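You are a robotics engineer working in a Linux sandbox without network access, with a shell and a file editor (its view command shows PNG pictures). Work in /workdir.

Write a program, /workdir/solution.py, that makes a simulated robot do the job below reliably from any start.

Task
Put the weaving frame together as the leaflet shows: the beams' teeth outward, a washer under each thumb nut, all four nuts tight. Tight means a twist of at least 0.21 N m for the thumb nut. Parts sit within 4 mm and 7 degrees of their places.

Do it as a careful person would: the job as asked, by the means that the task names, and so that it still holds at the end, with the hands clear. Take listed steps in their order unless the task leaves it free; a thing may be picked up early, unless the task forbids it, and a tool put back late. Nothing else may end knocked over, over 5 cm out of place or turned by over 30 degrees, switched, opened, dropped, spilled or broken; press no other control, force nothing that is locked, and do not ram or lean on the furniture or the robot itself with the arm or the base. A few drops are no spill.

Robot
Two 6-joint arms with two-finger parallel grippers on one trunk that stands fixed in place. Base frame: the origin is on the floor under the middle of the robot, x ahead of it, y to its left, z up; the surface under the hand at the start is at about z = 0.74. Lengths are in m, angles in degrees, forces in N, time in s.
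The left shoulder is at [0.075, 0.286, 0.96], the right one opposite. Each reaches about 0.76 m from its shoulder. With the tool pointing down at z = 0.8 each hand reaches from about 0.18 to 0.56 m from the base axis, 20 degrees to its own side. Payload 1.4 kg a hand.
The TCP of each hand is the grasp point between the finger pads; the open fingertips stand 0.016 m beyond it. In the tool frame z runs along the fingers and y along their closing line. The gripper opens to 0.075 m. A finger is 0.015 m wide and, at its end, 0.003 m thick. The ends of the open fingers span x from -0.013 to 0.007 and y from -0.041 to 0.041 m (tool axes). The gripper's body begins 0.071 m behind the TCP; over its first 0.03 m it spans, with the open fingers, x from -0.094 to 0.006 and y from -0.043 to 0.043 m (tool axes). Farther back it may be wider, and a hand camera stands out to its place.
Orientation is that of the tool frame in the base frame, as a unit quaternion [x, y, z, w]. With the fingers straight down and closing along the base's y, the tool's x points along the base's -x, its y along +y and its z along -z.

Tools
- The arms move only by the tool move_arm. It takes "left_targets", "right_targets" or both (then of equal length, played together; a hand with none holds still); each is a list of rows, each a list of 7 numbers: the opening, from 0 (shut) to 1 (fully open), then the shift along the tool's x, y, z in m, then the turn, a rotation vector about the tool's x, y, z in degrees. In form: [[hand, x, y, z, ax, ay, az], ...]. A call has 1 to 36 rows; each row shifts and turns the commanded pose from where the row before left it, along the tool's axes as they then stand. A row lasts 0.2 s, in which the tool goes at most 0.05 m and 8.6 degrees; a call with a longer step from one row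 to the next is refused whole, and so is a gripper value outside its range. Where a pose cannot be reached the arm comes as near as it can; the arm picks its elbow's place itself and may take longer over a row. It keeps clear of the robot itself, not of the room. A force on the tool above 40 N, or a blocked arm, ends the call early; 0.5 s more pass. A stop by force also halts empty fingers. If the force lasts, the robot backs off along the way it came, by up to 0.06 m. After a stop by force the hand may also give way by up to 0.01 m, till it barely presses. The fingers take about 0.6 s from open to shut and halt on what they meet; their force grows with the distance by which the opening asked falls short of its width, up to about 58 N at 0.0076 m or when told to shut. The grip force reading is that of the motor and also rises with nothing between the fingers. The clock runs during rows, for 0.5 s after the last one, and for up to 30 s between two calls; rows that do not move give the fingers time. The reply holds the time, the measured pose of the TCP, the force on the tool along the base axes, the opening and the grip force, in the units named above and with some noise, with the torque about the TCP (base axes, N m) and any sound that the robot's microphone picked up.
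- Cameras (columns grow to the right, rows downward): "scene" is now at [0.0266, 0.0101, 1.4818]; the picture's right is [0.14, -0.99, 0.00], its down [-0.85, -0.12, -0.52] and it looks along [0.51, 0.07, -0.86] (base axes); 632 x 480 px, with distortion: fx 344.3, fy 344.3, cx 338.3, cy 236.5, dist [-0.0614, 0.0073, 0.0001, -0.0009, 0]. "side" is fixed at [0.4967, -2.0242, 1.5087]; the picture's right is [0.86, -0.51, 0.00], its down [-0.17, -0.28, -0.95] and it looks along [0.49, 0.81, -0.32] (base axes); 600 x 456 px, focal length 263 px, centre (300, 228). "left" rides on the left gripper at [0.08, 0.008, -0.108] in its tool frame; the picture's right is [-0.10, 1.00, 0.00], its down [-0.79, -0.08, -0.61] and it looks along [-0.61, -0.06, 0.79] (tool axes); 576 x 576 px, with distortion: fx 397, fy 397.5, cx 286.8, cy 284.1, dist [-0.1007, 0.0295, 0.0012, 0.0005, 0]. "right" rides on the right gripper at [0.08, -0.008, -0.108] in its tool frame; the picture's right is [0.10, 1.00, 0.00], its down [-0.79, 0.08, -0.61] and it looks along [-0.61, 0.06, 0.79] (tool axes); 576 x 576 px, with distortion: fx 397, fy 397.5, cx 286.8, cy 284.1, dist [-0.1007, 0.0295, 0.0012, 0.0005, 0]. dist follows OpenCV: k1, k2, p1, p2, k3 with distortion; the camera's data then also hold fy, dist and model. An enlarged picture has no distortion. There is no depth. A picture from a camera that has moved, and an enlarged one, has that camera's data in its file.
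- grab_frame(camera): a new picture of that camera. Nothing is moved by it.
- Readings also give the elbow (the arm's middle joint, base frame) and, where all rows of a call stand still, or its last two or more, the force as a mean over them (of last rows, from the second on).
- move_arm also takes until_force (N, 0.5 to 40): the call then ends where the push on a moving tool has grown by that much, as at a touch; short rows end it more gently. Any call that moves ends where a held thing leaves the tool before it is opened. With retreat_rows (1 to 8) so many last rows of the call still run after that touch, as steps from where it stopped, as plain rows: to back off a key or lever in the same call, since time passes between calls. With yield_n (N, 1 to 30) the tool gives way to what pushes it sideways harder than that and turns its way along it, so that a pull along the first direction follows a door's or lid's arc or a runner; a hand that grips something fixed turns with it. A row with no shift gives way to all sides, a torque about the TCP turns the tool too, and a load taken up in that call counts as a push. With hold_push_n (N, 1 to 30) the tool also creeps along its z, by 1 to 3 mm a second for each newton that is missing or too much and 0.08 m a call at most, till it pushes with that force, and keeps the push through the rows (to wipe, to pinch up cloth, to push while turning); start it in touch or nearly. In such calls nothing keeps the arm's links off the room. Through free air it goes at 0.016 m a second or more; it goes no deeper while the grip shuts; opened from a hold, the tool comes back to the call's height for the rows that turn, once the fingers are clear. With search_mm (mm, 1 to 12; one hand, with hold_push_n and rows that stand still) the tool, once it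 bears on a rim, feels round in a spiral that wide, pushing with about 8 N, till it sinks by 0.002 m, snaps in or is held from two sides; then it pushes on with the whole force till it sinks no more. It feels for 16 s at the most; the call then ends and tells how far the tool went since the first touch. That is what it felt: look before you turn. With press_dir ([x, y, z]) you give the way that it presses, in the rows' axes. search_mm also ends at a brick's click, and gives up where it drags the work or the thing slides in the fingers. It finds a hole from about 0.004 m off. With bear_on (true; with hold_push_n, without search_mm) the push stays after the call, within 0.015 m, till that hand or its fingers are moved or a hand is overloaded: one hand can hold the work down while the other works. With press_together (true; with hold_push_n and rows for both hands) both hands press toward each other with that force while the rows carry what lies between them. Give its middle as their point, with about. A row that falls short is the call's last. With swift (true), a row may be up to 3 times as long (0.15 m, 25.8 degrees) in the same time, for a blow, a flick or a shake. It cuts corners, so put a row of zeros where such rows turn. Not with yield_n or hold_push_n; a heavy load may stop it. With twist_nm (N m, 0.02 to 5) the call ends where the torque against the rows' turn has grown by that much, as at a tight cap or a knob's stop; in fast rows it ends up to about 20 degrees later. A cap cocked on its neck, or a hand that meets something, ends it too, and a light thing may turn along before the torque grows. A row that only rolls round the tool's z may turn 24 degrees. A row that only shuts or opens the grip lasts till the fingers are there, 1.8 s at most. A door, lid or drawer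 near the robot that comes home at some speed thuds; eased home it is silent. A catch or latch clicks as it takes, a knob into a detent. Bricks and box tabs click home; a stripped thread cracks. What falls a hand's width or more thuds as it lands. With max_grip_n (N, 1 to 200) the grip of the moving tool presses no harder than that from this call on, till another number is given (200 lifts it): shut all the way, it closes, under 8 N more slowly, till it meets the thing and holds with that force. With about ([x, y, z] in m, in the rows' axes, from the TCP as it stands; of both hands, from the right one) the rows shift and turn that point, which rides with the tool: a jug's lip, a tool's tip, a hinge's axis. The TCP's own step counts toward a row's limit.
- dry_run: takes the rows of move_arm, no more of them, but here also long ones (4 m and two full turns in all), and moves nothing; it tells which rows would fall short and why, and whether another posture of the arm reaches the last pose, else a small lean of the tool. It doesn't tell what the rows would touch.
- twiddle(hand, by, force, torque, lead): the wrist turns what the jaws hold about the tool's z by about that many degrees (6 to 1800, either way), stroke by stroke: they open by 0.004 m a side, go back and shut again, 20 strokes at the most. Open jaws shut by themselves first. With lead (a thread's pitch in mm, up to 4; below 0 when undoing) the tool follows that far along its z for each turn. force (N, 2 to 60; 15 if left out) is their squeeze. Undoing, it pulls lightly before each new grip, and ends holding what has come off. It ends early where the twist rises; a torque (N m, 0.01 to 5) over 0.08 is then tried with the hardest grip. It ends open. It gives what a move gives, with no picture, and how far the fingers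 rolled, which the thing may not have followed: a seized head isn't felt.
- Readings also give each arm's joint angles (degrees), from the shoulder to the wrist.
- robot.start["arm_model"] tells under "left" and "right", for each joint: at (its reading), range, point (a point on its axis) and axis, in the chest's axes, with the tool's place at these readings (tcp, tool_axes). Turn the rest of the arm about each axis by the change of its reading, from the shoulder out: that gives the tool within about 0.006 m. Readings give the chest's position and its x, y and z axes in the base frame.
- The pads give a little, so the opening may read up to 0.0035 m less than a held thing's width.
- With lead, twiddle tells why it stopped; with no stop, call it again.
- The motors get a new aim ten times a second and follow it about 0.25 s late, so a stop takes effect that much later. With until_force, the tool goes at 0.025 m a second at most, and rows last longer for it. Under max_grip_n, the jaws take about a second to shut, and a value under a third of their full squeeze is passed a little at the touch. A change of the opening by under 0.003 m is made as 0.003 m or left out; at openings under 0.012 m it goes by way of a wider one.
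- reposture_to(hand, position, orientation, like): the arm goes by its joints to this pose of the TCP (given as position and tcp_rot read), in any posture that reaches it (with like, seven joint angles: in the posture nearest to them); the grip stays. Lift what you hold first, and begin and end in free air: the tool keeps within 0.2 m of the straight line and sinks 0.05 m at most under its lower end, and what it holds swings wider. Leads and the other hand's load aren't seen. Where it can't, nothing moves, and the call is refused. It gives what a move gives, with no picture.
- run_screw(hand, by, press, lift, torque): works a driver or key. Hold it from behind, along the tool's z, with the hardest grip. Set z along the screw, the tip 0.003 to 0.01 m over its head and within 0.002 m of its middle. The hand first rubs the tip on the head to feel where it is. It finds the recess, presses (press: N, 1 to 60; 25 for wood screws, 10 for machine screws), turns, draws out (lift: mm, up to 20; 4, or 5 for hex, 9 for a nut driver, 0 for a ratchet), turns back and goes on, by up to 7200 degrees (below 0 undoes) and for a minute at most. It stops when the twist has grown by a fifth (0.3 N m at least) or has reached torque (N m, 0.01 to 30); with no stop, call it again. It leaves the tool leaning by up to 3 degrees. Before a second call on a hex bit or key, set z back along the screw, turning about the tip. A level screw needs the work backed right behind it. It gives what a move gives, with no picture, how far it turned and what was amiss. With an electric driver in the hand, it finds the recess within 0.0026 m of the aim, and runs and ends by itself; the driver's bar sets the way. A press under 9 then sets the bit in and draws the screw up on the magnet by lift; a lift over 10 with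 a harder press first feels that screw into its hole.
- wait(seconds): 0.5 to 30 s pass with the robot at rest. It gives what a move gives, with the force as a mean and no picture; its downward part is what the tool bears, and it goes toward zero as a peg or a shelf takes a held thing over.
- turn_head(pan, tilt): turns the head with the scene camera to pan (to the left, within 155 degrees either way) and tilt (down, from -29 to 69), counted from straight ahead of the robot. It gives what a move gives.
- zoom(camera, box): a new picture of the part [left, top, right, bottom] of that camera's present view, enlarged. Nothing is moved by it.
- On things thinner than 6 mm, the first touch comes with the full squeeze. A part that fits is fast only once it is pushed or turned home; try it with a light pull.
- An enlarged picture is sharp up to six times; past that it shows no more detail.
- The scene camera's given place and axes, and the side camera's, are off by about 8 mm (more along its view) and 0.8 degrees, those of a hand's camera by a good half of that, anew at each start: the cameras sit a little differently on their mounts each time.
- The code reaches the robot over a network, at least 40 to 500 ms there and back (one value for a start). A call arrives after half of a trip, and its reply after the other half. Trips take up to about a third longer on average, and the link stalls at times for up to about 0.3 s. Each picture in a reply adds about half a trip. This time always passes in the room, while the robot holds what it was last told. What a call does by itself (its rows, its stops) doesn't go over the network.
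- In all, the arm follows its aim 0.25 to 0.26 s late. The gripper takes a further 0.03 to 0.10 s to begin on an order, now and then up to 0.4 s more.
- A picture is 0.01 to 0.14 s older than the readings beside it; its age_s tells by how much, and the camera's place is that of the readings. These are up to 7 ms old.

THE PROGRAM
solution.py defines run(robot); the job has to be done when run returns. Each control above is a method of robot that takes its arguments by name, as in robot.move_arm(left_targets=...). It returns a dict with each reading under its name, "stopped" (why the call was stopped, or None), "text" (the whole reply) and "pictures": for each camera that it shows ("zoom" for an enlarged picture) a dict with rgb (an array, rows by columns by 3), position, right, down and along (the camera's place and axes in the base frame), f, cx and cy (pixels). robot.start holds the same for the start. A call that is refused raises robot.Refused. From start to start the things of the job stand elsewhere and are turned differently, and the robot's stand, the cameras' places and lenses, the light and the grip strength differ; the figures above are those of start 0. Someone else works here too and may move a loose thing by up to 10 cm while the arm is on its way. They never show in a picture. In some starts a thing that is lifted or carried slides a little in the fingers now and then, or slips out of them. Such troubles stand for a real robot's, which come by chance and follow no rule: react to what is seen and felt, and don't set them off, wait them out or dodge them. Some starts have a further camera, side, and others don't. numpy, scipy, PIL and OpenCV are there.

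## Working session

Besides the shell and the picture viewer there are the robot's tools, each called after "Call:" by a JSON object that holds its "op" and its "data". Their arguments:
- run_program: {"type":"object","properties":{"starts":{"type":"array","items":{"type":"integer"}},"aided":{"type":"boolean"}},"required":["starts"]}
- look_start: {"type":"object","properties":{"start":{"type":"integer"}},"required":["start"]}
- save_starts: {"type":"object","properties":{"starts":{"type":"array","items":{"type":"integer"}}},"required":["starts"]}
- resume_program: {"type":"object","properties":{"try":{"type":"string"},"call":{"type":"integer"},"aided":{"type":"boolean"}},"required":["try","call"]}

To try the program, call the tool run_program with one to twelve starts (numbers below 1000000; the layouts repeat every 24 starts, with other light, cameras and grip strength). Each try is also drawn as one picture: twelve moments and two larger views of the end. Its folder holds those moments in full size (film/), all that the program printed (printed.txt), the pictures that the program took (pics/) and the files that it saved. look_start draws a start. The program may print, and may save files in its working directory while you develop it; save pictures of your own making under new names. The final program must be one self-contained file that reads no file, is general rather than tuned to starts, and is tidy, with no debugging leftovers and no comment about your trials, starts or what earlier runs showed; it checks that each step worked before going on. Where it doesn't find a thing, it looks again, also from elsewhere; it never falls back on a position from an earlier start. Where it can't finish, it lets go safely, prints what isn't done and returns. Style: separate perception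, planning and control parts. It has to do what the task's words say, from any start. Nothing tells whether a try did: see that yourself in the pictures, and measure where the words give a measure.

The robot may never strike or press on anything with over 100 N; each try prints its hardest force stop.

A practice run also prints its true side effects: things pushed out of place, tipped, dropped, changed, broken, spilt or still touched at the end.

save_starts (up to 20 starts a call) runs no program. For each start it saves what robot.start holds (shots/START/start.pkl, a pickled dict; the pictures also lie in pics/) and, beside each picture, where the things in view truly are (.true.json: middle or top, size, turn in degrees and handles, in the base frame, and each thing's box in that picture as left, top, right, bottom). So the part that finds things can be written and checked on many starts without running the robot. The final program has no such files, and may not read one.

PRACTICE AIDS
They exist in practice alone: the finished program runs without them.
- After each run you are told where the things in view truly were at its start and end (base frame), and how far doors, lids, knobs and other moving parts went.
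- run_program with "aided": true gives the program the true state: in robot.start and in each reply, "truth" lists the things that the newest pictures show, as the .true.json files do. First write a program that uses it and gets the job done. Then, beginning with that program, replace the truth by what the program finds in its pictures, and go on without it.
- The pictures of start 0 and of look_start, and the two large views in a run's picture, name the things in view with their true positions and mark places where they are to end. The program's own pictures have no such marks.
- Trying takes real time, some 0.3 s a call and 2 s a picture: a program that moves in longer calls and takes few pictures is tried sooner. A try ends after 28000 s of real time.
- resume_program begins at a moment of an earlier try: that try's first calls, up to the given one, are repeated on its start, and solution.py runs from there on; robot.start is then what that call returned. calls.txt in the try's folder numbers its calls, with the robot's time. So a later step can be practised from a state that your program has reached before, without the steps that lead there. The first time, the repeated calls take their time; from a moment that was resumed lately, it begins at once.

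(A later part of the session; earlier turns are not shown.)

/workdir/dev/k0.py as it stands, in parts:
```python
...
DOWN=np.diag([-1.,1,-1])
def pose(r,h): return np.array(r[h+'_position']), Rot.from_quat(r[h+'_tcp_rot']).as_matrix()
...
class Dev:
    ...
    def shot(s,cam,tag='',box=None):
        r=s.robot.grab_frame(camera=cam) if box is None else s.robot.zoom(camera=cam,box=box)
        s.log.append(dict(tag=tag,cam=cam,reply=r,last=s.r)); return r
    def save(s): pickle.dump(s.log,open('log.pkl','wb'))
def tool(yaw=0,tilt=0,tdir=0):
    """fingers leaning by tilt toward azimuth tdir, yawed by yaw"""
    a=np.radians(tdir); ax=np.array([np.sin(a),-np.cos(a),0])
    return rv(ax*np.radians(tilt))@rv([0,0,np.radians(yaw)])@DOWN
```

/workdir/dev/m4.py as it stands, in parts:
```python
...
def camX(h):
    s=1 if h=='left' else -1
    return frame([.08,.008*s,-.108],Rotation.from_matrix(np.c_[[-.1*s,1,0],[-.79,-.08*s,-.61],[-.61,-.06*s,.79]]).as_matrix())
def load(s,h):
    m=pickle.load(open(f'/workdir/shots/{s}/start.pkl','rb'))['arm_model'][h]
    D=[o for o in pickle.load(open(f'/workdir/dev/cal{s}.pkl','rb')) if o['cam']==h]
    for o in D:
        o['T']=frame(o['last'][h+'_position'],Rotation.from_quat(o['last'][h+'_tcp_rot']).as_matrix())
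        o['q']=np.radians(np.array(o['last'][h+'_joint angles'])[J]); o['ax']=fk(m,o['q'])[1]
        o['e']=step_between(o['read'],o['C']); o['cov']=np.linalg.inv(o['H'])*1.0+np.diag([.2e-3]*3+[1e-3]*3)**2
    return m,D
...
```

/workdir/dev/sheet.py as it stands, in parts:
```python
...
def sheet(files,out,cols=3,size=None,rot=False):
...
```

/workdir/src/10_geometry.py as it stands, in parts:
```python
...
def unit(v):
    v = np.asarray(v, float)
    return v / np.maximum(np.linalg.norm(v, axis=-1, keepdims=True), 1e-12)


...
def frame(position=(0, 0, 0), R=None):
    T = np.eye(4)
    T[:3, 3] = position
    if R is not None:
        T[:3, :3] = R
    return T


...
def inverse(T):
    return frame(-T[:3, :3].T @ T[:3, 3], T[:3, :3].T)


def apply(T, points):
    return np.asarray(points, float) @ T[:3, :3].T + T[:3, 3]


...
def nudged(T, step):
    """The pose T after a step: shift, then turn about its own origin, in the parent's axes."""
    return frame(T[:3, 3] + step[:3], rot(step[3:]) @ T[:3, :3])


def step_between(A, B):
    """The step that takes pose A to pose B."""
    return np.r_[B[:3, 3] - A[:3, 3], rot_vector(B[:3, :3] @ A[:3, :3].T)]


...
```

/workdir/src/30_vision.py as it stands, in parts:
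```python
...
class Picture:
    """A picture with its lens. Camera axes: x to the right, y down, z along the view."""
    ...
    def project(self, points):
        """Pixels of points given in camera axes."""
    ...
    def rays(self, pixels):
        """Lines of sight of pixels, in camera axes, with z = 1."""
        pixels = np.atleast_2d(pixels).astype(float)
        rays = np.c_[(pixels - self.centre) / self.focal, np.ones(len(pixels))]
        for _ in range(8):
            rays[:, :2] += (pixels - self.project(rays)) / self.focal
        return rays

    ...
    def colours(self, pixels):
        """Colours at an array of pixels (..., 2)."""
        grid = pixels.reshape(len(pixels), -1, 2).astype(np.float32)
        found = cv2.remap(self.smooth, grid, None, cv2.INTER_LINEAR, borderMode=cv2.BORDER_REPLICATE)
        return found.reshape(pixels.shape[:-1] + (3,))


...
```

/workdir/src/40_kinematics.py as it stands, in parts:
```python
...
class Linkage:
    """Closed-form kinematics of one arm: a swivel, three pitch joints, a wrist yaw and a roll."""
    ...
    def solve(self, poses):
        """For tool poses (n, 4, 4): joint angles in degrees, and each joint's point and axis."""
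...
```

View /workdir/start0/pics/000_scene.png

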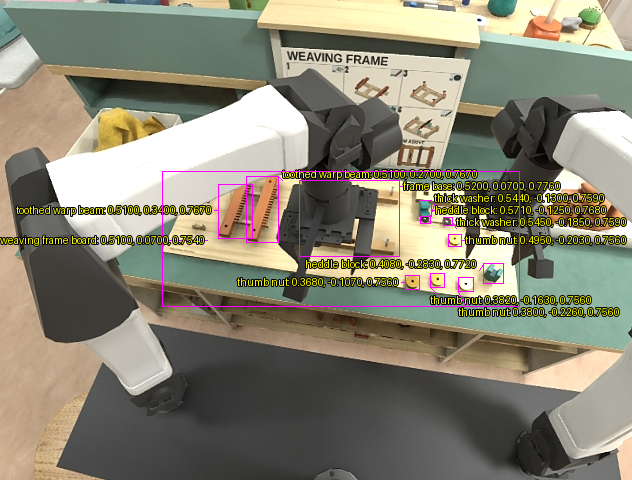

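```bash
cd /workdir; ls shots/0 shots/0/pics; python3 -c "
import json
for s in (0,7):
  d=json.load(open(f'shots/{s}/pics/000_scene.true.json'))
  print(d.keys())
  for t in d['things']: print({k:v for k,v in t.items() if k!='box'})
"
```

```text
shots/0:
pics
start.pkl

shots/0/pics:
000_left.json
000_left.png
000_left.true.json
000_right.json
000_right.png
000_right.true.json
000_scene.json
000_scene.png
000_scene.true.json
000_side.json
000_side.png
000_side.true.json
dict_keys(['time_s', 'things'])
{'name': 'toothed warp beam', 'centre': [0.51, 0.27, 0.767], 'size': [0.036, 0.196, 0.016], 'yaw': -90.0, 'tilt': 0, 'foot_top_z': [0.759, 0.775]}
{'name': 'heddle block', 'centre': [0.571, -0.125, 0.768], 'size': [0.03, 0.02, 0.046], 'yaw': 12.0, 'tilt': 55, 'foot_top_z': [0.742, 0.793]}
{'name': 'toothed warp beam', 'centre': [0.51, 0.34, 0.767], 'size': [0.036, 0.196, 0.016], 'yaw': -90.0, 'tilt': 0, 'foot_top_z': [0.759, 0.775]}
{'name': 'heddle block', 'centre': [0.408, -0.283, 0.772], 'size': [0.03, 0.02, 0.046], 'yaw': -116.0, 'tilt': 0, 'foot_top_z': [0.749, 0.795]}
{'name': 'grooved heddle bar', 'centre': [0.574, 0.486, 0.76], 'size': [0.022, 0.19, 0.022], 'yaw': 134.0, 'tilt': 11, 'foot_top_z': [0.747, 0.773]}
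{'name': 'weaving comb', 'centre': [0.62, -0.29, 0.789], 'size': [0.008, 0.052, 0.074], 'yaw': -90.0, 'tilt': 0, 'foot_top_z': [0.752, 0.826]}
{'name': 'thick washer', 'centre': [0.544, -0.13, 0.759], 'size': [0.022, 0.022, 0.004], 'yaw': -89.0, 'tilt': 0, 'foot_top_z': [0.757, 0.761]}
{'name': 'thick washer', 'centre': [0.545, -0.185, 0.759], 'size': [0.022, 0.022, 0.004], 'yaw': -90.0, 'tilt': 0, 'foot_top_z': [0.757, 0.761]}
{'name': 'thick washer', 'centre': [0.545, -0.24, 0.759], 'size': [0.022, 0.022, 0.004], 'yaw': -90.0, 'tilt': 0, 'foot_top_z': [0.757, 0.761]}
{'name': 'thick washer', 'centre': [0.545, -0.295, 0.759], 'size': [0.022, 0.022, 0.004], 'yaw': -90.0, 'tilt': 0, 'foot_top_z': [0.757, 0.761]}
{'name': 'thumb nut', 'centre': [0.382, -0.163, 0.756], 'size': [0.03, 0.03, 0.014], 'yaw': -147.0, 'tilt': 0, 'foot_top_z': [0.749, 0.763]}
{'name': 'thumb nut', 'centre': [0.368, -0.107, 0.756], 'size': [0.03, 0.03, 0.014], 'yaw': -162.0, 'tilt': 0, 'foot_top_z': [0.749, 0.763]}
{'name': 'thumb nut', 'centre': [0.495, -0.203, 0.756], 'size': [0.03, 0.03, 0.014], 'yaw': -163.0, 'tilt': 0, 'foot_top_z': [0.749, 0.763]}
{'name': 'thumb nut', 'centre': [0.38, -0.226, 0.756], 'size': [0.03, 0.03, 0.014], 'yaw': -12.0, 'tilt': 0, 'foot_top_z': [0.749, 0.763]}
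{'name': 'frame base', 'centre': [0.52, 0.07, 0.776], 'size': [0.26, 0.176, 0.054], 'yaw': -90.0, 'tilt': 0, 'foot_top_z': [0.749, 0.803]}
{'name': 'weaving frame board', 'centre': [0.51, 0.07, 0.754], 'size': [0.84, 0.31, 0.028], 'yaw': -90.0, 'tilt': 0, 'foot_top_z': [0.74, 0.768]}
dict_keys(['time_s', 'things'])
{'name': 'toothed warp beam', 'centre': [0.51, 0.32, 0.767], 'size': [0.036, 0.196, 0.016], 'yaw': -90.0, 'tilt': 0, 'foot_top_z': [0.759, 0.775]}
{'name': 'heddle block', 'centre': [0.639, -0.025, 0.759], 'size': [0.03, 0.02, 0.046], 'yaw': -33.0, 'tilt': 90, 'foot_top_z': [0.749, 0.769]}
{'name': 'toothed warp beam', 'centre': [0.51, 0.39, 0.767], 'size': [0.036, 0.196, 0.016], 'yaw': -90.0, 'tilt': 0, 'foot_top_z': [0.759, 0.775]}
{'name': 'heddle block', 'centre': [0.683, -0.284, 0.753], 'size': [0.03, 0.02, 0.046], 'yaw': 70.0, 'tilt': 97, 'foot_top_z': [0.74, 0.766]}
{'name': 'grooved heddle bar', 'centre': [0.465, 0.507, 0.76], 'size': [0.022, 0.19, 0.022], 'yaw': 59.0, 'tilt': 1, 'foot_top_z': [0.749, 0.771]}
{'name': 'weaving comb', 'centre': [0.62, -0.24, 0.789], 'size': [0.008, 0.052, 0.074], 'yaw': -90.0, 'tilt': 0, 'foot_top_z': [0.752, 0.826]}
{'name': 'thick washer', 'centre': [0.545, -0.08, 0.759], 'size': [0.022, 0.022, 0.004], 'yaw': -90.0, 'tilt': 0, 'foot_top_z': [0.757, 0.761]}
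{'name': 'thick washer', 'centre': [0.545, -0.135, 0.759], 'size': [0.022, 0.022, 0.004], 'yaw': -90.0, 'tilt': 0, 'foot_top_z': [0.757, 0.761]}
{'name': 'thick washer', 'centre': [0.545, -0.19, 0.759], 'size': [0.022, 0.022, 0.004], 'yaw': -90.0, 'tilt': 0, 'foot_top_z': [0.757, 0.761]}
{'name': 'thick washer', 'centre': [0.545, -0.245, 0.759], 'size': [0.022, 0.022, 0.004], 'yaw': -90.0, 'tilt': 0, 'foot_top_z': [0.757, 0.761]}
{'name': 'thumb nut', 'centre': [0.523, -0.295, 0.756], 'size': [0.03, 0.03, 0.014], 'yaw': 25.0, 'tilt': 0, 'foot_top_z': [0.749, 0.763]}
{'name': 'thumb nut', 'centre': [0.395, -0.096, 0.756], 'size': [0.03, 0.03, 0.014], 'yaw': -38.0, 'tilt': 0, 'foot_top_z': [0.749, 0.763]}
{'name': 'thumb nut', 'centre': [0.372, -0.203, 0.756], 'size': [0.03, 0.03, 0.014], 'yaw': 115.0, 'tilt': 0, 'foot_top_z': [0.749, 0.763]}
{'name': 'thumb nut', 'centre': [0.401, -0.266, 0.756], 'size': [0.03, 0.03, 0.014], 'yaw': 79.0, 'tilt': 0, 'foot_top_z': [0.749, 0.763]}
{'name': 'frame base', 'centre': [0.52, 0.12, 0.776], 'size': [0.26, 0.176, 0.054], 'yaw': -90.0, 'tilt': 0, 'foot_top_z': [0.749, 0.803]}
{'name': 'weaving frame board', 'centre': [0.51, 0.12, 0.754], 'size': [0.84, 0.31, 0.028], 'yaw': -90.0, 'tilt': 0, 'foot_top_z': [0.74, 0.768]}
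```

```bash
cd /workdir; ls runs/002_start0/pics | head -40; ls runs/007_start11/pics | head -20; ls runs/006_start11/pics | grep -v json | head -30; ls pics; cat dev/sheet.py
```

```text
000_left.json
000_left.png
000_right.json
000_right.png
000_scene.json
000_scene.png
000_side.json
000_side.png
002_scene.json
002_scene.png
003_zoom.json
003_zoom.png
004_zoom.json
004_zoom.png
005_zoom.json
005_zoom.png
006_zoom.json
006_zoom.png
007_zoom.json
007_zoom.png
008_zoom.json
008_zoom.png
009_zoom.json
009_zoom.png
010_zoom.json
010_zoom.png
000_left.json
000_left.png
000_right.json
000_right.png
000_scene.json
000_scene.png
000_side.json
000_side.png
003_scene.json
003_scene.png
006_zoom.json
006_zoom.png
007_zoom.json
007_zoom.png
009_zoom.json
009_zoom.png
010_zoom.json
010_zoom.png
013_zoom.json
013_zoom.png
000_left.png
000_right.png
000_scene.png
000_side.png
003_scene.png
005_right.png
007_right.png
010_right.png
012_right.png
015_right.png
017_right.png
019_right.png
021_right.png
024_right.png
026_right.png
029_right.png
031_right.png
034_right.png
036_right.png
039_right.png
041_right.png
043_right.png
045_right.png
048_right.png
050_right.png
053_right.png
055_right.png
058_right.png
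060_right.png
062_right.png
leaf.png
ov00.png
ov01.png
ov02.png
ov03.png
ov04.png
ov05.png
ov06.png
ov07.png
ov08.png
ov09.png
ov10.png
ov11.png
ov12.png
ov13.png
ov14.png
ov15.png
ov16.png
ov17.png
ov18.png
ov19.png
ov20.png
ov21.png
ov22.png
ov23.png
ov24.png
ov25.png
ov26.png
parts.png
s.png
s2.png
scenes0.png
scenes1.png
import sys
from PIL import Image, ImageDraw
def sheet(files,out,cols=3,size=None,rot=False):
    ims=[Image.open(f).convert('RGB') if isinstance(f,str) else Image.fromarray(f) for f in files]
    if rot: ims=[i.rotate(180) for i in ims]
    if size: ims=[i.resize((size,int(size*i.size[1]/i.size[0])),Image.LANCZOS) for i in ims]
    w=max(i.size[0] for i in ims);h=max(i.size[1] for i in ims)
    W=Image.new('RGB',(w*min(cols,len(ims)),h*((len(ims)+cols-1)//cols)))
    for k,i in enumerate(ims):
        if isinstance(files[k],str): ImageDraw.Draw(i).text((3,3),files[k].split('/')[-1],fill=(255,0,255))
        W.paste(i,((k%cols)*w,(k//cols)*h))
    W.save(out)
if __name__=='__main__':
    a=sys.argv[1:]; sheet(a[3:],a[0],int(a[1]),int(a[2]) or None)
```

View /workdir/pics/leaf.png

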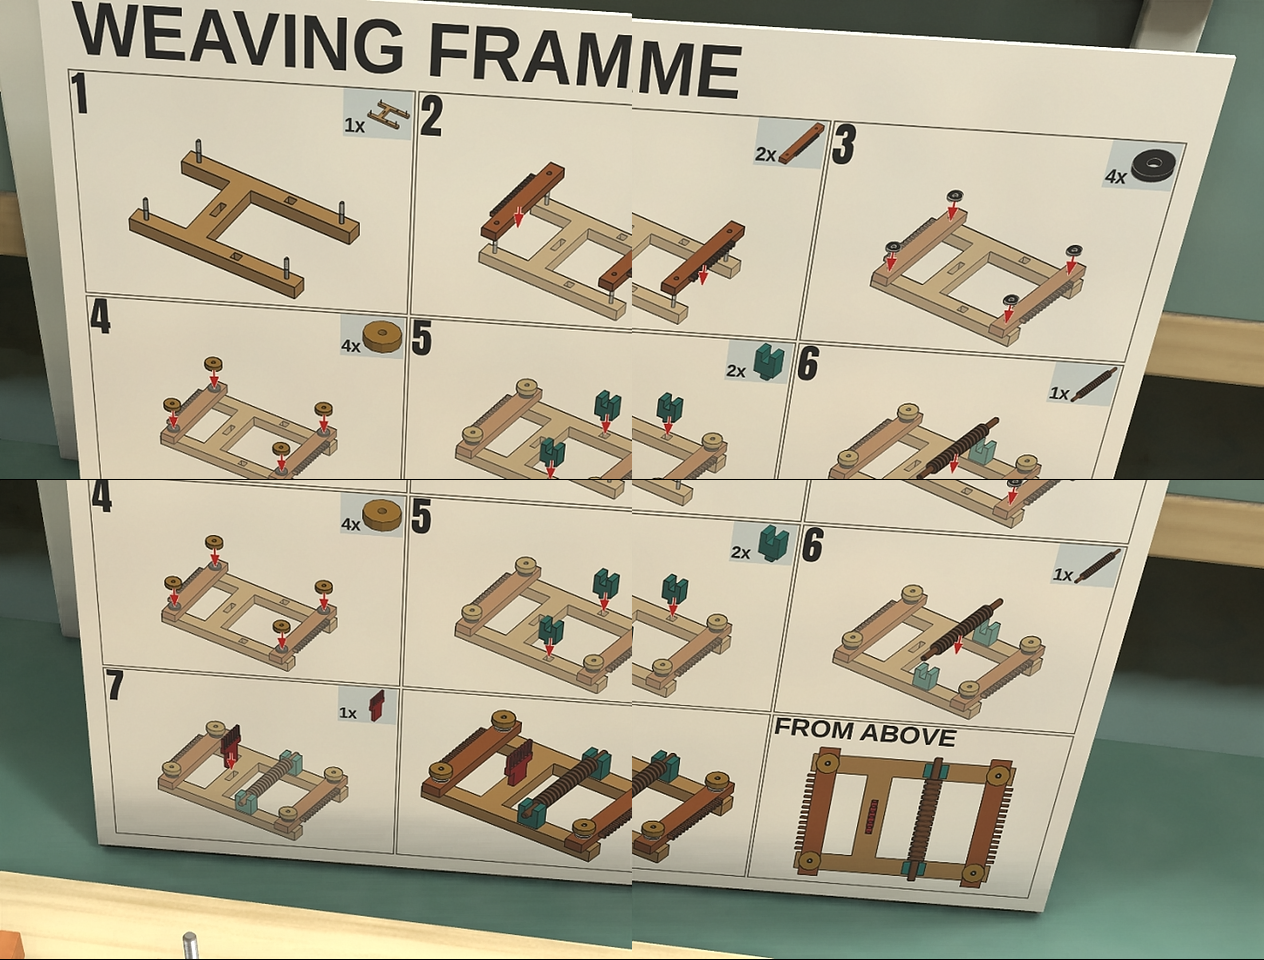

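View /workdir/runs/002_start0/pics/002_scene.png

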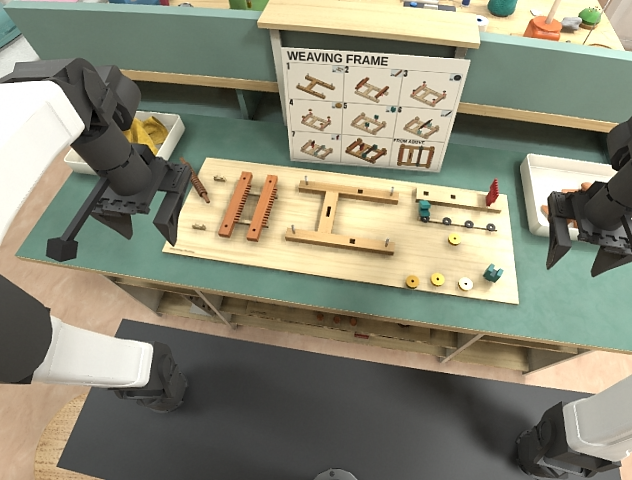

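```bash
cd /workdir; cat dev/m6.py; cat > dev/f1.py <<'E'
import pickle,sys,numpy as np
sys.path.insert(0,'/workdir/dev')
from sheet import sheet
L=pickle.load(open('/workdir/runs/006_start2/log.pkl','rb'))
ims=[]
for o in L:
    if o['tag'] in('g','gz') and o['cam']=='right':
        p=list(o['reply']['pictures'].values())[0]; print(o['tag'],o['last']['right_opening'],p['f'],p['cx'],p['cy'],p['rgb'].shape, p.keys())
        ims.append(p['rgb'])
sheet([ims[0],ims[1],ims[3],ims[7]],'/workdir/pics/s.png',2)
E
python3 dev/f1.py
```

```text
exec(open('/workdir/dev/m4.py').read().split("if __name__")[0])
F0=dict(th=2.5,xb=-3.5,zt=16,xk=6,zk=-13,thk=6,xo=6,tho=19,xi1=-30,yi1=0,xi2=-55,yi2=1.5,xt=6)
def finger(p,opening):
    s=Shape(); o=opening*500
    for k in(-1,1):
        V=lambda x,y,z:np.array([x,k*(y+o),z])
        up=EX
        for a,b in [(V(p['xt'],p['th'],14),V(p['xk'],p['thk'],p['zk'])),(V(p['xk'],p['thk'],p['zk']),V(p['xo'],p['tho'],-45)),(V(5.5,0.6,16),V(5.5,p['th']-.8,16))]: s.edge(a,b,up,up)
        if opening>.03:
          for a,b in [(V(4.5,0,p['zt']),V(p['xb']+1,0,p['zt'])),(V(p['xb']-2,0,14),V(p['xi1'],p['yi1'],-12)),(V(p['xi1'],p['yi1'],-12),V(p['xi2'],p['yi2'],-35))]: s.edge(a,b,up,up)
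    s.box(0,1,0,1,-200,-199,(0,0,0)); return s.finished()
def sil(t):
    # keep dark-inside / bright-outside only
    return t
groups=[]
for s in (11,2,5,9):
    log=pickle.load(open(f'/workdir/runs/006_start{s}/log.pkl','rb'))
    for h in('right','left'):
        pics=[(Picture(list(e['reply']['pictures'].values())[0]),e['last'][h+'_opening']) for e in log if e['cam']==h and e['tag'] in('g','gz')]
        groups.append([h,pics,camX(h)])
print([o for p,o in groups[0][1]])
def tr(pic,S,X,sp=3): return Trace(pic,S,inverse(X),[],sp)
for g in groups: # coarse
    pic,o=g[1][0]; S=finger(F0,o); m=(pic.smooth.max(2)<110).astype(np.float32); e=cv2.GaussianBlur(cv2.morphologyEx(m,cv2.MORPH_GRADIENT,np.ones((3,3))),(0,0),2.5)
    best=(-1,)
    for dz in(-.008,-.004,0,.004,.008):
        X=g[2]@frame([0,0,dz]); px=tr(pic,S,X).pixels
        for dx in np.arange(-.012,.0121,.001):
            for dy in np.arange(-.012,.0121,.001):
                X2=X@frame([dx,dy,0]); t=tr(pic,S,X,8) if dx==dy==-.012 else t
                q=np.clip(np.round(pic.project(apply(inverse(X2),t.local))).astype(int),0,575); sc=e[q[:,1],q[:,0]].mean()
                if sc>best[0]: best=(sc,X2)
    g[2]=best[1]
P=dict(F0); keys=[k for k in P]
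for reach,tol in [(10,5)]*5+[(6,2)]*6+[(4,1)]*10:
    N=6*len(groups)+len(keys); H=np.zeros((N,N)); gr=np.zeros(N); res=[]
    for i,(h,pics,X) in enumerate(groups):
        for pic,o in pics:
            S=finger(P,o); t=tr(pic,S,X); t.search(reach); t.strength[t.strength<12]=0; r,w,Jc,Xs=t.equations(inverse(X),tol); Jw=Jc@X[:3,:3].T
            A=np.zeros((len(r),N)); A[:,6*i:6*i+6]=-np.c_[Jw,np.cross(Xs@X[:3,:3].T,Jw)]
            for j,k in enumerate(keys):
                Q=dict(P); Q[k]+=.01; S2=finger(Q,o); A[:,6*len(groups)+j]=(((S2.a-S.a)[t.edge]*(1-t.share[:,None])+(S2.b-S.b)[t.edge]*t.share[:,None])*Jw).sum(1)/.01
            H+=A.T@(A*w[:,None])*.3; gr+=A.T@(w*r)*.3; res.append(np.median(np.abs(r[w>0])))
        pr=np.r_[[.004**-2]*3,[np.radians(.45)**-2]*3]; H[6*i:6*i+6,6*i:6*i+6]+=np.diag(pr); gr[6*i:6*i+6]+=pr*step_between(camX(h),X)
    H[-len(keys):,-len(keys):]+=np.eye(len(keys))*.3; gr[-len(keys):]+=.1*np.array([P[k]-F0[k] for k in keys])
    x=-np.linalg.solve(H,gr)
    for i,g in enumerate(groups): g[2]=nudged(g[2],x[6*i:6*i+6])
    for j,k in enumerate(keys): P[k]+=x[6*len(groups)+j]
print({k:round(v,2) for k,v in P.items()}); print(np.round(res,2))
for h,p,X in groups: st=step_between(camX(h),X); print(h,st[:3]*1000,np.degrees(st[3:]))
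ims=[draw(pic,[tr(pic,finger(P,o),groups[0][2],6)]) for pic,o in groups[0][1][1:8:3]]
cv2.imwrite('/workdir/pics/s.png',np.hstack(ims)[...,::-1])
g 0.075 397.0 286.8 284.1 (576, 576, 3) dict_keys(['position', 'right', 'down', 'along', 'f', 'cx', 'cy', 'fy', 'dist', 'model', 'age_s', 'rgb'])
gz 0.075 731.8 285.9 160.1 (576, 576, 3) dict_keys(['position', 'right', 'down', 'along', 'f', 'cx', 'cy', 'age_s', 'rgb'])
g 0.0451 397.0 286.8 284.1 (576, 576, 3) dict_keys(['position', 'right', 'down', 'along', 'f', 'cx', 'cy', 'fy', 'dist', 'model', 'age_s', 'rgb'])
gz 0.0451 731.8 285.9 160.1 (576, 576, 3) dict_keys(['position', 'right', 'down', 'along', 'f', 'cx', 'cy', 'age_s', 'rgb'])
g 0.0231 397.0 286.8 284.1 (576, 576, 3) dict_keys(['position', 'right', 'down', 'along', 'f', 'cx', 'cy', 'fy', 'dist', 'model', 'age_s', 'rgb'])
gz 0.0231 731.8 285.9 160.1 (576, 576, 3) dict_keys(['position', 'right', 'down', 'along', 'f', 'cx', 'cy', 'age_s', 'rgb'])
g 0.0 397.0 286.8 284.1 (576, 576, 3) dict_keys(['position', 'right', 'down', 'along', 'f', 'cx', 'cy', 'fy', 'dist', 'model', 'age_s', 'rgb'])
gz 0.0 731.8 285.9 160.1 (576, 576, 3) dict_keys(['position', 'right', 'down', 'along', 'f', 'cx', 'cy', 'age_s', 'rgb'])
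```

View /workdir/pics/s.png

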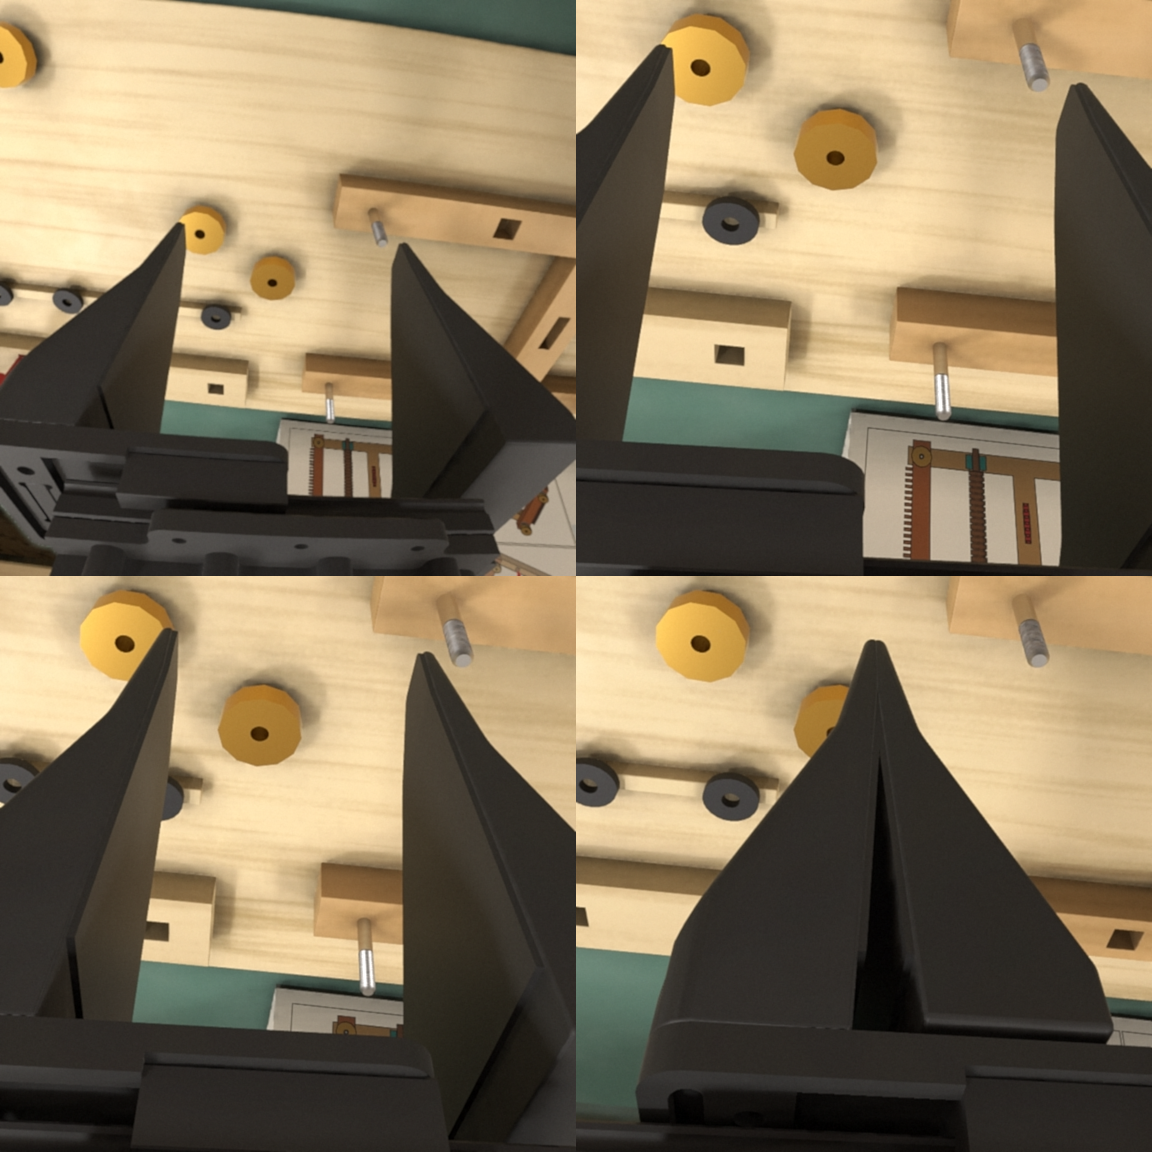

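```bash
cd /workdir; cat > dev/f2.py <<'E'
exec(open('/workdir/dev/m4.py').read().split("if __name__")[0])
def apex(pic,X,y):
    Xi=inverse(X); tip,root=pic.project(apply(Xi,np.array([[5.5,y,16],[6,y+np.sign(y)*2,0]])*MM)); d=unit(tip-root)
    g=pic.smooth.max(2); m=(g<125).astype(np.uint8); n,l=cv2.connectedComponents(m)
    far=pic.project(apply(Xi,np.array([[0,y+np.sign(y)*4,-45]])*MM))[0].round().astype(int); far=np.clip(far,0,575)
    yy,xx=np.nonzero(l==l[far[1],far[0]]); P=np.c_[xx,yy].astype(float)
    P=P[np.abs((P-tip)@[d[1],-d[0]])<(50 if abs(y)>5 else 80)]; s=P@d; top=P[s>s.max()-5].mean(0)
    # refine: along profile, across centroid
    t=np.arange(-8,12,.1); pr=pic.colours((top+t[:,None]*d)[None])[0].max(1); lvl=(pr[:20].mean()+pr[-20:].mean())/2; top=top+d*t[np.argmax(pr>lvl)]
    a=np.array([d[1],-d[0]]); t=np.arange(-18,18,.1); pr=pic.colours((top-d*5+t[:,None]*a)[None])[0].max(1); k=pr<lvl
    return top+a*t[k].mean(), k.sum()*.1
allm=[]
for s in (11,2,5,9):
    log=pickle.load(open(f'/workdir/runs/006_start{s}/log.pkl','rb'))
    for h in('right','left'):
        X=camX(h); obs=[]
        for e in log:
            if e['cam']==h and e['tag']=='gz':
                pic=Picture(list(e['reply']['pictures'].values())[0]); o=e['last'][h+'_opening']*1000
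                # zoom camera relative to full camera
                Xz=X
                for k in((-1,1) if o>1 else (1,)):
                    p,w=apex(pic,X,k*(o/2+1.2) if o>1 else .001); obs.append((k if o>1 else 0,o,pic.rays(p)[0],w))
        def res(x):
            X2=nudged(X,np.r_[x[:3]*MM,np.radians([x[3],0,x[4]])]); r=[]
            for k,o,ray,w in obs:
                q=apply(inverse(X2),np.array([5.5,k*(o/2+x[5]),16])*MM); r+=list((q[:2]/q[2]-ray[:2])*732)
            return np.r_[r,x[3]*.3,x[4]*.3]
        f=least_squares(res,np.r_[0,0,0,0,0,1.2],loss='soft_l1')
        print(s,h,f.x,'res',np.round(f.fun[:-2],1),'w',[round(o[3],1) for o in obs]); allm.append(f.x)
print(np.mean(allm,0),np.std(allm,0))
E
python3 dev/f2.py
```

```text
11 right [-4.84 -8.23 10.21 -2.67 -1.69  1.04] res [ 0.5  0.7  0.2  0.2 -1.6 -1.7 -0.2 -0.2 -0.  -0.3 -0.5 -0.3  2.8  1.7] w [np.float64(35.1), np.float64(19.8), np.float64(18.1), np.float64(19.4), np.float64(17.0), np.float64(18.5), np.float64(20.0)]
11 left [ 2.53 -2.64  3.78  0.96  0.17  1.44] res [-0.  -0.4  0.2 -1.1 -0.1 -0.3 -0.7  0.1 -0.3  0.   0.   0.5  1.9  1.4] w [np.float64(18.5), np.float64(19.4), np.float64(18.0), np.float64(18.3), np.float64(16.6), np.float64(16.4), np.float64(20.4)]
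2 right [-3.56  1.7   1.24  1.2   0.11  1.75] res [-0.4 -1.9  0.2 -0.1 10.9 39.3 -0.4 -0.4 -3.6 -0.3 -0.1 -0.2  0.7  1.7] w [np.float64(19.8), np.float64(19.0), np.float64(36.0), np.float64(18.6), np.float64(16.2), np.float64(17.9), np.float64(19.3)]
2 left [-2.75  2.73 -0.87  0.62  0.31  1.29] res [ 0.  -0.5  0.  -0.8 -0.2 -0.2 -0.2 -0.2 -0.3 -0.  -0.2  0.8  2.2  1.5] w [np.float64(18.9), np.float64(18.3), np.float64(18.2), np.float64(17.1), np.float64(17.1), np.float64(15.7), np.float64(20.4)]
5 right [ 6.43  5.5   1.89  0.86 -0.13  1.35] res [ 0.1 -0.7  0.2 -0.4 -0.  -0.2 -0.5 -0.2 -0.6  0.7 -0.2 -0.1  2.3  2.1] w [np.float64(18.8), np.float64(18.1), np.float64(17.5), np.float64(17.7), np.float64(15.9), np.float64(16.8), np.float64(19.0)]
5 left [ 2.35  2.75 -7.03  1.    0.37  1.31] res [-0.1 -0.3  0.1 -0.8 -0.  -0.3 -0.6  0.1 -0.4  0.  -0.   0.4  2.3  1.3] w [np.float64(18.0), np.float64(18.2), np.float64(17.5), np.float64(16.1), np.float64(16.4), np.float64(15.6), np.float64(20.1)]
9 right [ 0.89  1.19  2.04 -0.29 -0.15  1.17] res [ -0.1  -1.    0.3  -0.4   0.6  -0.4  -0.4  -0.4 -25.7   7.   -0.5  -0.3  53.9  18.7] w [np.float64(18.9), np.float64(18.7), np.float64(17.9), np.float64(18.3), np.float64(30.7), np.float64(17.4), np.float64(31.8)]
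9 left [-3.21  3.43 -2.62  1.36  0.42  1.02] res [-0.1 -0.7  0.2 -1.3 -0.1 -0.1 -1.9 -0.3 -0.2 -0.1  0.4 14.5  0.9  1.4] w [np.float64(18.6), np.float64(18.3), np.float64(17.6), np.float64(16.7), np.float64(16.6), np.float64(30.6), np.float64(20.0)]
[-0.27  0.8   1.08  0.38 -0.07  1.3 ] [3.66 4.04 4.68 1.24 0.64 0.22]
```

```bash
cd /workdir
cat > solution.py <<'E'
import sys,os,time; sys.path.insert(0,'/workdir/dev')
from k0 import *
import k0
for f in ('00_head','10_geometry','40_kinematics'): exec(open(f'/workdir/src/{f}.py').read())
def run(robot):
    d=Dev(robot); rng=np.random.default_rng(0)
    tr=robot.start['truth']; B=np.array([t for t in tr if t['name']=='weaving frame board'][0]['centre'])
    d.go('left',[0.22,0.45,1.0],DOWN); 
    log=[]
    def go(p,R=None,**kw):
        r=d.go('right',p,R,**kw); log.append((frame(*d.cmd['right']),frame(*k0.pose(r,'right')),r['right_joint angles'],r['right_contact_force'],r['time_s'],r['stopped']))
    for p0,R0 in (([B[0]-0.07,B[1]-0.2,0.86],tool(0,0)),([0.58,B[1]-0.15,0.88],tool(15,30,15))):
        go(p0,R0)
        for i in range(45):
            s=(0.0005,0.001,0.002)[i%3]
            go(d.cmd['right'][0]+rng.normal(0,s,3)+(np.array(p0)-d.cmd['right'][0])*.1,rot(rng.normal(0,s*3,3))@R0,still=i%2*2)
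    pickle.dump((robot.start['arm_model'],log),open('small.pkl','wb'))
    # touch
    go([B[0]-0.125,B[1]-0.02,0.81],tool(0,0),g=0.3)
    for k in range(2):
        go(d.cmd['right'][0]-[0,0,0.06],step=0.004,until_force=5); print(d.r['text'] if k==0 else '',d.r['right_position'],d.r['right_contact_force']); d.shot('right','touch')
        for dz in(0.001,0.001,0.001,0.001,0.002,0.01,0.02): go(d.cmd['right'][0]+[0,0,dz]); print(dz,d.r['right_position'],d.r['right_contact_force']); d.shot('right','up')
    d.save()
E
```

```text
(no output)
```

Call:
{"op": "run_program", "data": {"starts": [2,11], "aided": true}}

```text
start 2: the program ran to its end; ended at 141 s after 126 calls; force stops 0; side effects: none; picture: runs/008_start2/film.png
truly, at the start (base frame, m): toothed warp beam middle [0.41, 0.22, 0.767], turned -90.0 degrees; heddle block middle [0.509, -0.391, 0.772], turned -5.0 degrees; toothed warp beam middle [0.41, 0.29, 0.767], turned -90.0 degrees; heddle block middle [0.428, -0.384, 0.772], turned -87.0 degrees; grooved heddle bar middle [0.384, 0.42, 0.76], turned -95.0 degrees; weaving comb middle [0.52, -0.34, 0.789], turned -90.0 degrees; thick washer middle [0.445, -0.18, 0.759], turned -90.0 degrees; thick washer middle [0.445, -0.235, 0.759], turned -90.0 degrees; thick washer middle [0.445, -0.29, 0.759], turned -90.0 degrees; thick washer middle [0.445, -0.345, 0.759], turned -90.0 degrees; thumb nut middle [0.375, -0.189, 0.756], turned -169.0 degrees; thumb nut middle [0.406, -0.142, 0.756], turned 0.0 degrees; thumb nut middle [0.284, -0.29, 0.756], turned -98.0 degrees; thumb nut middle [0.303, -0.368, 0.756], turned 2.0 degrees; frame base middle [0.42, 0.02, 0.776], turned -90.0 degrees; weaving frame board middle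 [0.41, 0.02, 0.754], turned -90.0 degrees
truly, at the end (base frame, m): toothed warp beam middle [0.41, 0.22, 0.767], turned -90.0 degrees; heddle block middle [0.509, -0.391, 0.772], turned -5.0 degrees; toothed warp beam middle [0.41, 0.29, 0.767], turned -90.0 degrees; grooved heddle bar middle [0.384, 0.416, 0.76], turned -95.0 degrees; weaving comb middle [0.52, -0.34, 0.789], turned -90.0 degrees; thick washer middle [0.445, -0.18, 0.759], turned -90.0 degrees; thick washer middle [0.445, -0.235, 0.759], turned -90.0 degrees; thick washer middle [0.445, -0.29, 0.759], turned -90.0 degrees; thick washer middle [0.445, -0.345, 0.759], turned -90.0 degrees; thumb nut middle [0.375, -0.189, 0.756], turned -169.0 degrees; thumb nut middle [0.406, -0.142, 0.756], turned 0.0 degrees; thumb nut middle [0.284, -0.29, 0.756], turned -98.0 degrees; weaving frame board middle [0.41, 0.02, 0.754], turned -90.0 degrees; frame base middle [0.42, 0.02, 0.776], turned -90.0 degrees; leaflet middle [0.644, 0.088, 0.888], turned -92.0 degrees
STOP stopped in row 14 (right hand): the force on the tool changed by as much as was asked; the commanded pose now lies on the row's line, as far along as the tool got
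time_s: 118.4
left_position: [0.2197, 0.4506, 1.0014]
left_tcp_rot: [0.001, 1.0, 0.003, 0.002]
left_contact_force: [-0.4, -0.4, 0.1]
left_wrist_torque: [0.01, 0.04, -0.01]
left_opening: 0.075
left_grip_force: 0.0
left_joint angles: [-36.4, -4.2, 0.0, 103.8, 80.2, 90.1, -36.5]
left_elbow: [0.0603, 0.2999, 1.2231]
right_position: [0.2859, -0.0005, 0.7677]
right_tcp_rot: [0.0, 1.0, 0.001, 0.0]
right_contact_force: [0.7, 0.1, 0.7]
right_wrist_torque: [0.02, 0.02, 0.0]
right_opening: 0.0227
right_grip_force: 0.0
right_joint angles: [48.0, 42.4, 0.0, 97.1, 40.5, 90.0, 48.0]
right_elbow: [0.1917, -0.1531, 1.1549]
right joints allow a turn about the tool's z of: [70.0, -170.0]
chest position: [-0.0001, -0.0002, 0.96]
chest axes: [[1.0, 0.0, 0.0], [0.0, 1.0, 0.0], [0.0, 0.0, 1.0]]
head pan, tilt: [6.3, 68.8]
stopped in row 14 (right hand): the force on the tool changed by as much as was asked; the commanded pose now lies on the row's line, as far along as the tool got [0.2859, -0.0005, 0.7677] [0.7, 0.1, 0.7]
0.001 [0.2854, -0.0001, 0.7679] [0.0, 0.7, -0.6]
0.001 [0.2856, -0.0003, 0.7687] [2.5, 2.3, -0.7]
0.001 [0.2855, -0.0002, 0.7686] [0.6, 0.2, -0.7]
0.001 [0.2854, -0.0004, 0.7705] [1.0, 0.9, -0.4]
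0.002 [0.2855, -0.0007, 0.771] [0.4, -1.3, -1.7]
0.01 [0.2846, -0.0008, 0.782] [0.7, 0.6, -0.7]
0.02 [0.2849, -0.0008, 0.8017] [0.8, 1.7, -0.2]
STOP stopped in row 12 (right hand): the force on the tool changed by as much as was asked; the commanded pose now lies on the row's line, as far along as the tool got
 [0.2854, -0.0001, 0.7679] [0.9, 0.0, 2.5]
0.001 [0.2851, 0.0006, 0.7682] [0.2, 0.4, -0.3]
0.001 [0.2853, 0.0004, 0.7684] [-0.2, -0.4, 0.0]
0.001 [0.2856, 0.0001, 0.7686] [-0.4, 0.4, -0.4]
0.001 [0.2855, 0.0002, 0.7707] [0.2, 1.2, -0.7]
0.002 [0.2853, -0.0, 0.7727] [1.7, 3.2, -2.0]
0.01 [0.2847, -0.0014, 0.7824] [0.2, 0.9, -0.3]
0.02 [0.2848, -0.0008, 0.8019] [-0.8, -0.1, -1.3]

start 11: the program ran to its end; ended at 143 s after 126 calls; force stops 0; side effects: none; picture: runs/008_start11/film.png
truly, at the start (base frame, m): toothed warp beam middle [0.46, 0.22, 0.767], turned -90.0 degrees; heddle block middle [0.57, -0.18, 0.776], turned -90.0 degrees; toothed warp beam middle [0.46, 0.29, 0.767], turned -90.0 degrees; heddle block middle [0.433, -0.284, 0.772], turned 15.0 degrees; grooved heddle bar middle [0.479, 0.4, 0.76], turned -64.0 degrees; weaving comb middle [0.57, -0.34, 0.789], turned -90.0 degrees; thick washer middle [0.495, -0.18, 0.759], turned -90.0 degrees; thick washer middle [0.495, -0.235, 0.759], turned -90.0 degrees; thick washer middle [0.495, -0.29, 0.759], turned -90.0 degrees; thick washer middle [0.495, -0.345, 0.759], turned -90.0 degrees; thumb nut middle [0.316, -0.217, 0.756], turned -46.0 degrees; thumb nut middle [0.423, -0.203, 0.756], turned 42.0 degrees; thumb nut middle [0.348, -0.317, 0.756], turned -98.0 degrees; thumb nut middle [0.448, -0.348, 0.756], turned -121.0 degrees; frame base middle [0.47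, 0.02, 0.776], turned -90.0 degrees; weaving frame board middle [0.46, 0.02, 0.754], turned -90.0 degrees
truly, at the end (base frame, m): toothed warp beam middle [0.46, 0.22, 0.767], turned -90.0 degrees; heddle block middle [0.57, -0.18, 0.776], turned -90.0 degrees; toothed warp beam middle [0.46, 0.29, 0.767], turned -90.0 degrees; heddle block middle [0.433, -0.284, 0.772], turned 15.0 degrees; grooved heddle bar middle [0.481, 0.396, 0.76], turned -64.0 degrees; weaving comb middle [0.57, -0.34, 0.789], turned -90.0 degrees; thick washer middle [0.495, -0.18, 0.759], turned -90.0 degrees; thick washer middle [0.495, -0.235, 0.759], turned -90.0 degrees; thick washer middle [0.495, -0.29, 0.759], turned -90.0 degrees; thumb nut middle [0.316, -0.217, 0.756], turned -46.0 degrees; thumb nut middle [0.423, -0.203, 0.756], turned 42.0 degrees; weaving frame board middle [0.46, 0.02, 0.754], turned -90.0 degrees; frame base middle [0.47, 0.02, 0.776], turned -90.0 degrees; leaflet middle [0.707, 0.031, 0.888], turned -85.0 degrees
STOP stopped in row 13 (right hand): the force on the tool changed by as much as was asked; the commanded pose now lies on the row's line, as far along as the tool got
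time_s: 119.3
left_position: [0.2195, 0.4515, 0.9991]
left_tcp_rot: [-0.003, 1.0, 0.004, -0.001]
left_contact_force: [-0.4, 0.2, -0.1]
left_wrist_torque: [-0.03, -0.03, 0.0]
left_opening: 0.075
left_grip_force: 0.1
left_joint angles: [-36.4, -4.1, 0.0, 104.2, 79.7, 90.4, -36.2]
left_elbow: [0.0611, 0.301, 1.2231]
right_position: [0.3353, 0.0009, 0.7687]
right_tcp_rot: [0.0, 1.0, 0.0, -0.001]
right_contact_force: [1.0, 0.1, 2.1]
right_wrist_torque: [0.01, 0.03, 0.01]
right_opening: 0.0223
right_grip_force: 0.0
right_joint angles: [43.2, 49.1, 0.0, 84.2, 46.8, 89.9, 43.2]
right_elbow: [0.2202, -0.1499, 1.133]
right joints allow a turn about the tool's z of: [70.0, -170.0]
chest position: [-0.0001, 0.0001, 0.9599]
chest axes: [[1.0, 0.0, 0.0], [0.0, 1.0, 0.0], [0.0, 0.0, 1.0]]
head pan, tilt: [4.0, 60.2]
stopped in row 13 (right hand): the force on the tool changed by as much as was asked; the commanded pose now lies on the row's line, as far along as the tool got [0.3353, 0.0009, 0.7687] [1.0, 0.1, 2.1]
0.001 [0.3352, 0.001, 0.7688] [0.8, 0.0, 0.9]
0.001 [0.3356, 0.0004, 0.7692] [1.2, 0.5, -0.8]
0.001 [0.3355, 0.0004, 0.7703] [1.5, 0.7, -1.0]
0.001 [0.3351, 0.0005, 0.7709] [0.8, -0.3, -0.1]
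0.002 [0.3354, 0.0003, 0.7736] [-1.0, -1.7, -0.2]
0.01 [0.3355, 0.0008, 0.7841] [2.0, 2.3, -1.0]
0.02 [0.3353, 0.0007, 0.8034] [-1.0, -0.5, -1.1]
STOP stopped in row 12 (right hand): the force on the tool changed by as much as was asked; the commanded pose now lies on the row's line, as far along as the tool got
 [0.3352, 0.0011, 0.7688] [-0.3, 0.2, 1.5]
0.001 [0.3356, 0.0007, 0.7691] [0.2, 0.1, -0.4]
0.001 [0.3351, 0.0001, 0.7693] [-1.3, -1.5, -0.8]
0.001 [0.3358, 0.0001, 0.7698] [0.6, 0.5, -0.5]
0.001 [0.3356, 0.0007, 0.771] [1.5, 1.8, -0.8]
0.002 [0.3347, 0.0004, 0.7726] [-2.0, -0.8, -0.2]
0.01 [0.3345, -0.0003, 0.7828] [-1.6, -1.2, -1.5]
0.02 [0.3343, -0.0001, 0.8025] [0.0, -0.4, -1.0]
```

```bash
cd /workdir; cat > dev/s1.py <<'E'
import pickle
for f in ('00_head','10_geometry','40_kinematics'): exec(open(f'/workdir/src/{f}.py').read())
import matplotlib; matplotlib.use('Agg'); import matplotlib.pyplot as plt
fig,ax=plt.subplots(6,2,figsize=(13,9))
for c,s in enumerate((2,11)):
    m,log=pickle.load(open(f'/workdir/runs/008_start{s}/small.pkl','rb')); L=Linkage(m['right'],np.array([0,0,.96]))
    qc=L.solve(np.array([l[0] for l in log]))[0]; qr=L.solve(np.array([l[1] for l in log]))[0]
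    for j in range(6):
        o=np.r_[[qc[:46,j].mean()]*46,[qc[46:,j].mean()]*46]; ax[j,c].plot(qc[:,j]-o,'.-',lw=.6); ax[j,c].plot(qr[:,j]-o,'.-',lw=.6)
    e=np.array([step_between(l[0],l[1]) for l in log]); print(e[:46].mean(0)*1000,e[:46].std(0)*1000,e[46:].mean(0)*1000,e[46:].std(0)*1000)
    print('still',e[2:46:2].std(0)*1000,'nostill',e[1:46:2].std(0)*1000)
plt.tight_layout(); plt.savefig('/workdir/pics/s.png',dpi=90)
E
python3 dev/s1.py
```

```text
Traceback (most recent call last):
  File "/workdir/dev/s1.py", line 3, in <module>
    import matplotlib; matplotlib.use('Agg'); import matplotlib.pyplot as plt
    ^^^^^^^^^^^^^^^^^
ModuleNotFoundError: No module named 'matplotlib'
```

```bash
cd /workdir; cat > dev/plot.py <<'E'
import numpy as np, cv2
def plots(panels,out,cols=1,w=640,h=140):
    ims=[]
    for p in panels:
        im=np.full((h,w,3),255,np.uint8); ys=np.concatenate([np.asarray(y,float) for y in p]); lo,hi=ys.min(),ys.max()+1e-9
        if lo<0<hi: y0=int(h-6-(0-lo)/(hi-lo)*(h-12)); cv2.line(im,(0,y0),(w,y0),(200,200,200))
        for y,c in zip(p,[(200,0,0),(0,0,220),(0,150,0),(0,0,0),(0,160,200)]):
            y=np.asarray(y,float); P=np.c_[np.linspace(45,w-5,len(y)),h-6-(y-lo)/(hi-lo)*(h-12)].astype(np.int32); cv2.polylines(im,[P],False,c,1,cv2.LINE_AA)
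            if len(y)<150:
                for q in P: cv2.circle(im,tuple(q.tolist()),1,c,-1)
        cv2.putText(im,f'{hi:.2f}',(0,12),0,.4,(0,0,0)); cv2.putText(im,f'{lo:.2f}',(0,h-4),0,.4,(0,0,0)); im[-1]=0; ims.append(im)
    while len(ims)%cols: ims.append(ims[0]*0+255)
    cv2.imwrite(out,np.vstack([np.hstack(ims[i:i+cols]) for i in range(0,len(ims),cols)]))
E
cat > dev/s1.py <<'E'
import pickle,sys; sys.path.insert(0,'/workdir/dev'); from plot import plots
for f in ('00_head','10_geometry','40_kinematics'): exec(open(f'/workdir/src/{f}.py').read())
np.set_printoptions(linewidth=200,suppress=True,precision=2)
P={}
for c,s in enumerate((2,11)):
    m,log=pickle.load(open(f'/workdir/runs/008_start{s}/small.pkl','rb')); L=Linkage(m['right'],np.array([0,0,.96]))
    qc=L.solve(np.array([l[0] for l in log]))[0]; qr=L.solve(np.array([l[1] for l in log]))[0]
    for j in range(6):
        o=np.r_[[qc[:46,j].mean()]*46,[qc[46:,j].mean()]*46]; P[j,c]=[qc[:,j]-o,qr[:,j]-o]
    e=np.array([step_between(l[0],l[1]) for l in log]); print(e[:46].mean(0)*1000,e[:46].std(0)*1000,e[46:].mean(0)*1000,e[46:].std(0)*1000)
    print('still',e[2:46:2].std(0)*1000,'nostill',e[1:46:2].std(0)*1000)
plots([P[k] for k in sorted(P)],'/workdir/pics/s.png',2)
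E
python3 dev/s1.py
```

```text
[-0.02 -0.09 -0.02  0.54  1.18  0.69] [0.47 0.57 0.76 3.39 3.06 3.05] [-0.05 -0.18 -0.66 -1.1   1.19 -2.  ] [0.56 0.54 1.12 2.94 4.06 2.45]
still [0.48 0.53 0.52 3.58 2.88 3.1 ] nostill [0.42 0.51 0.76 2.81 3.11 2.99]
[ 0.42  0.01  0.58  1.85 -0.47 -0.52] [0.42 0.41 0.54 3.4  3.24 2.91] [ 0.26  0.63  0.48 -0.05 -0.32 -1.46] [0.6  0.44 0.99 3.01 3.6  2.4 ]
still [0.44 0.42 0.57 3.51 3.24 2.8 ] nostill [0.4  0.4  0.52 3.11 3.25 2.88]
```

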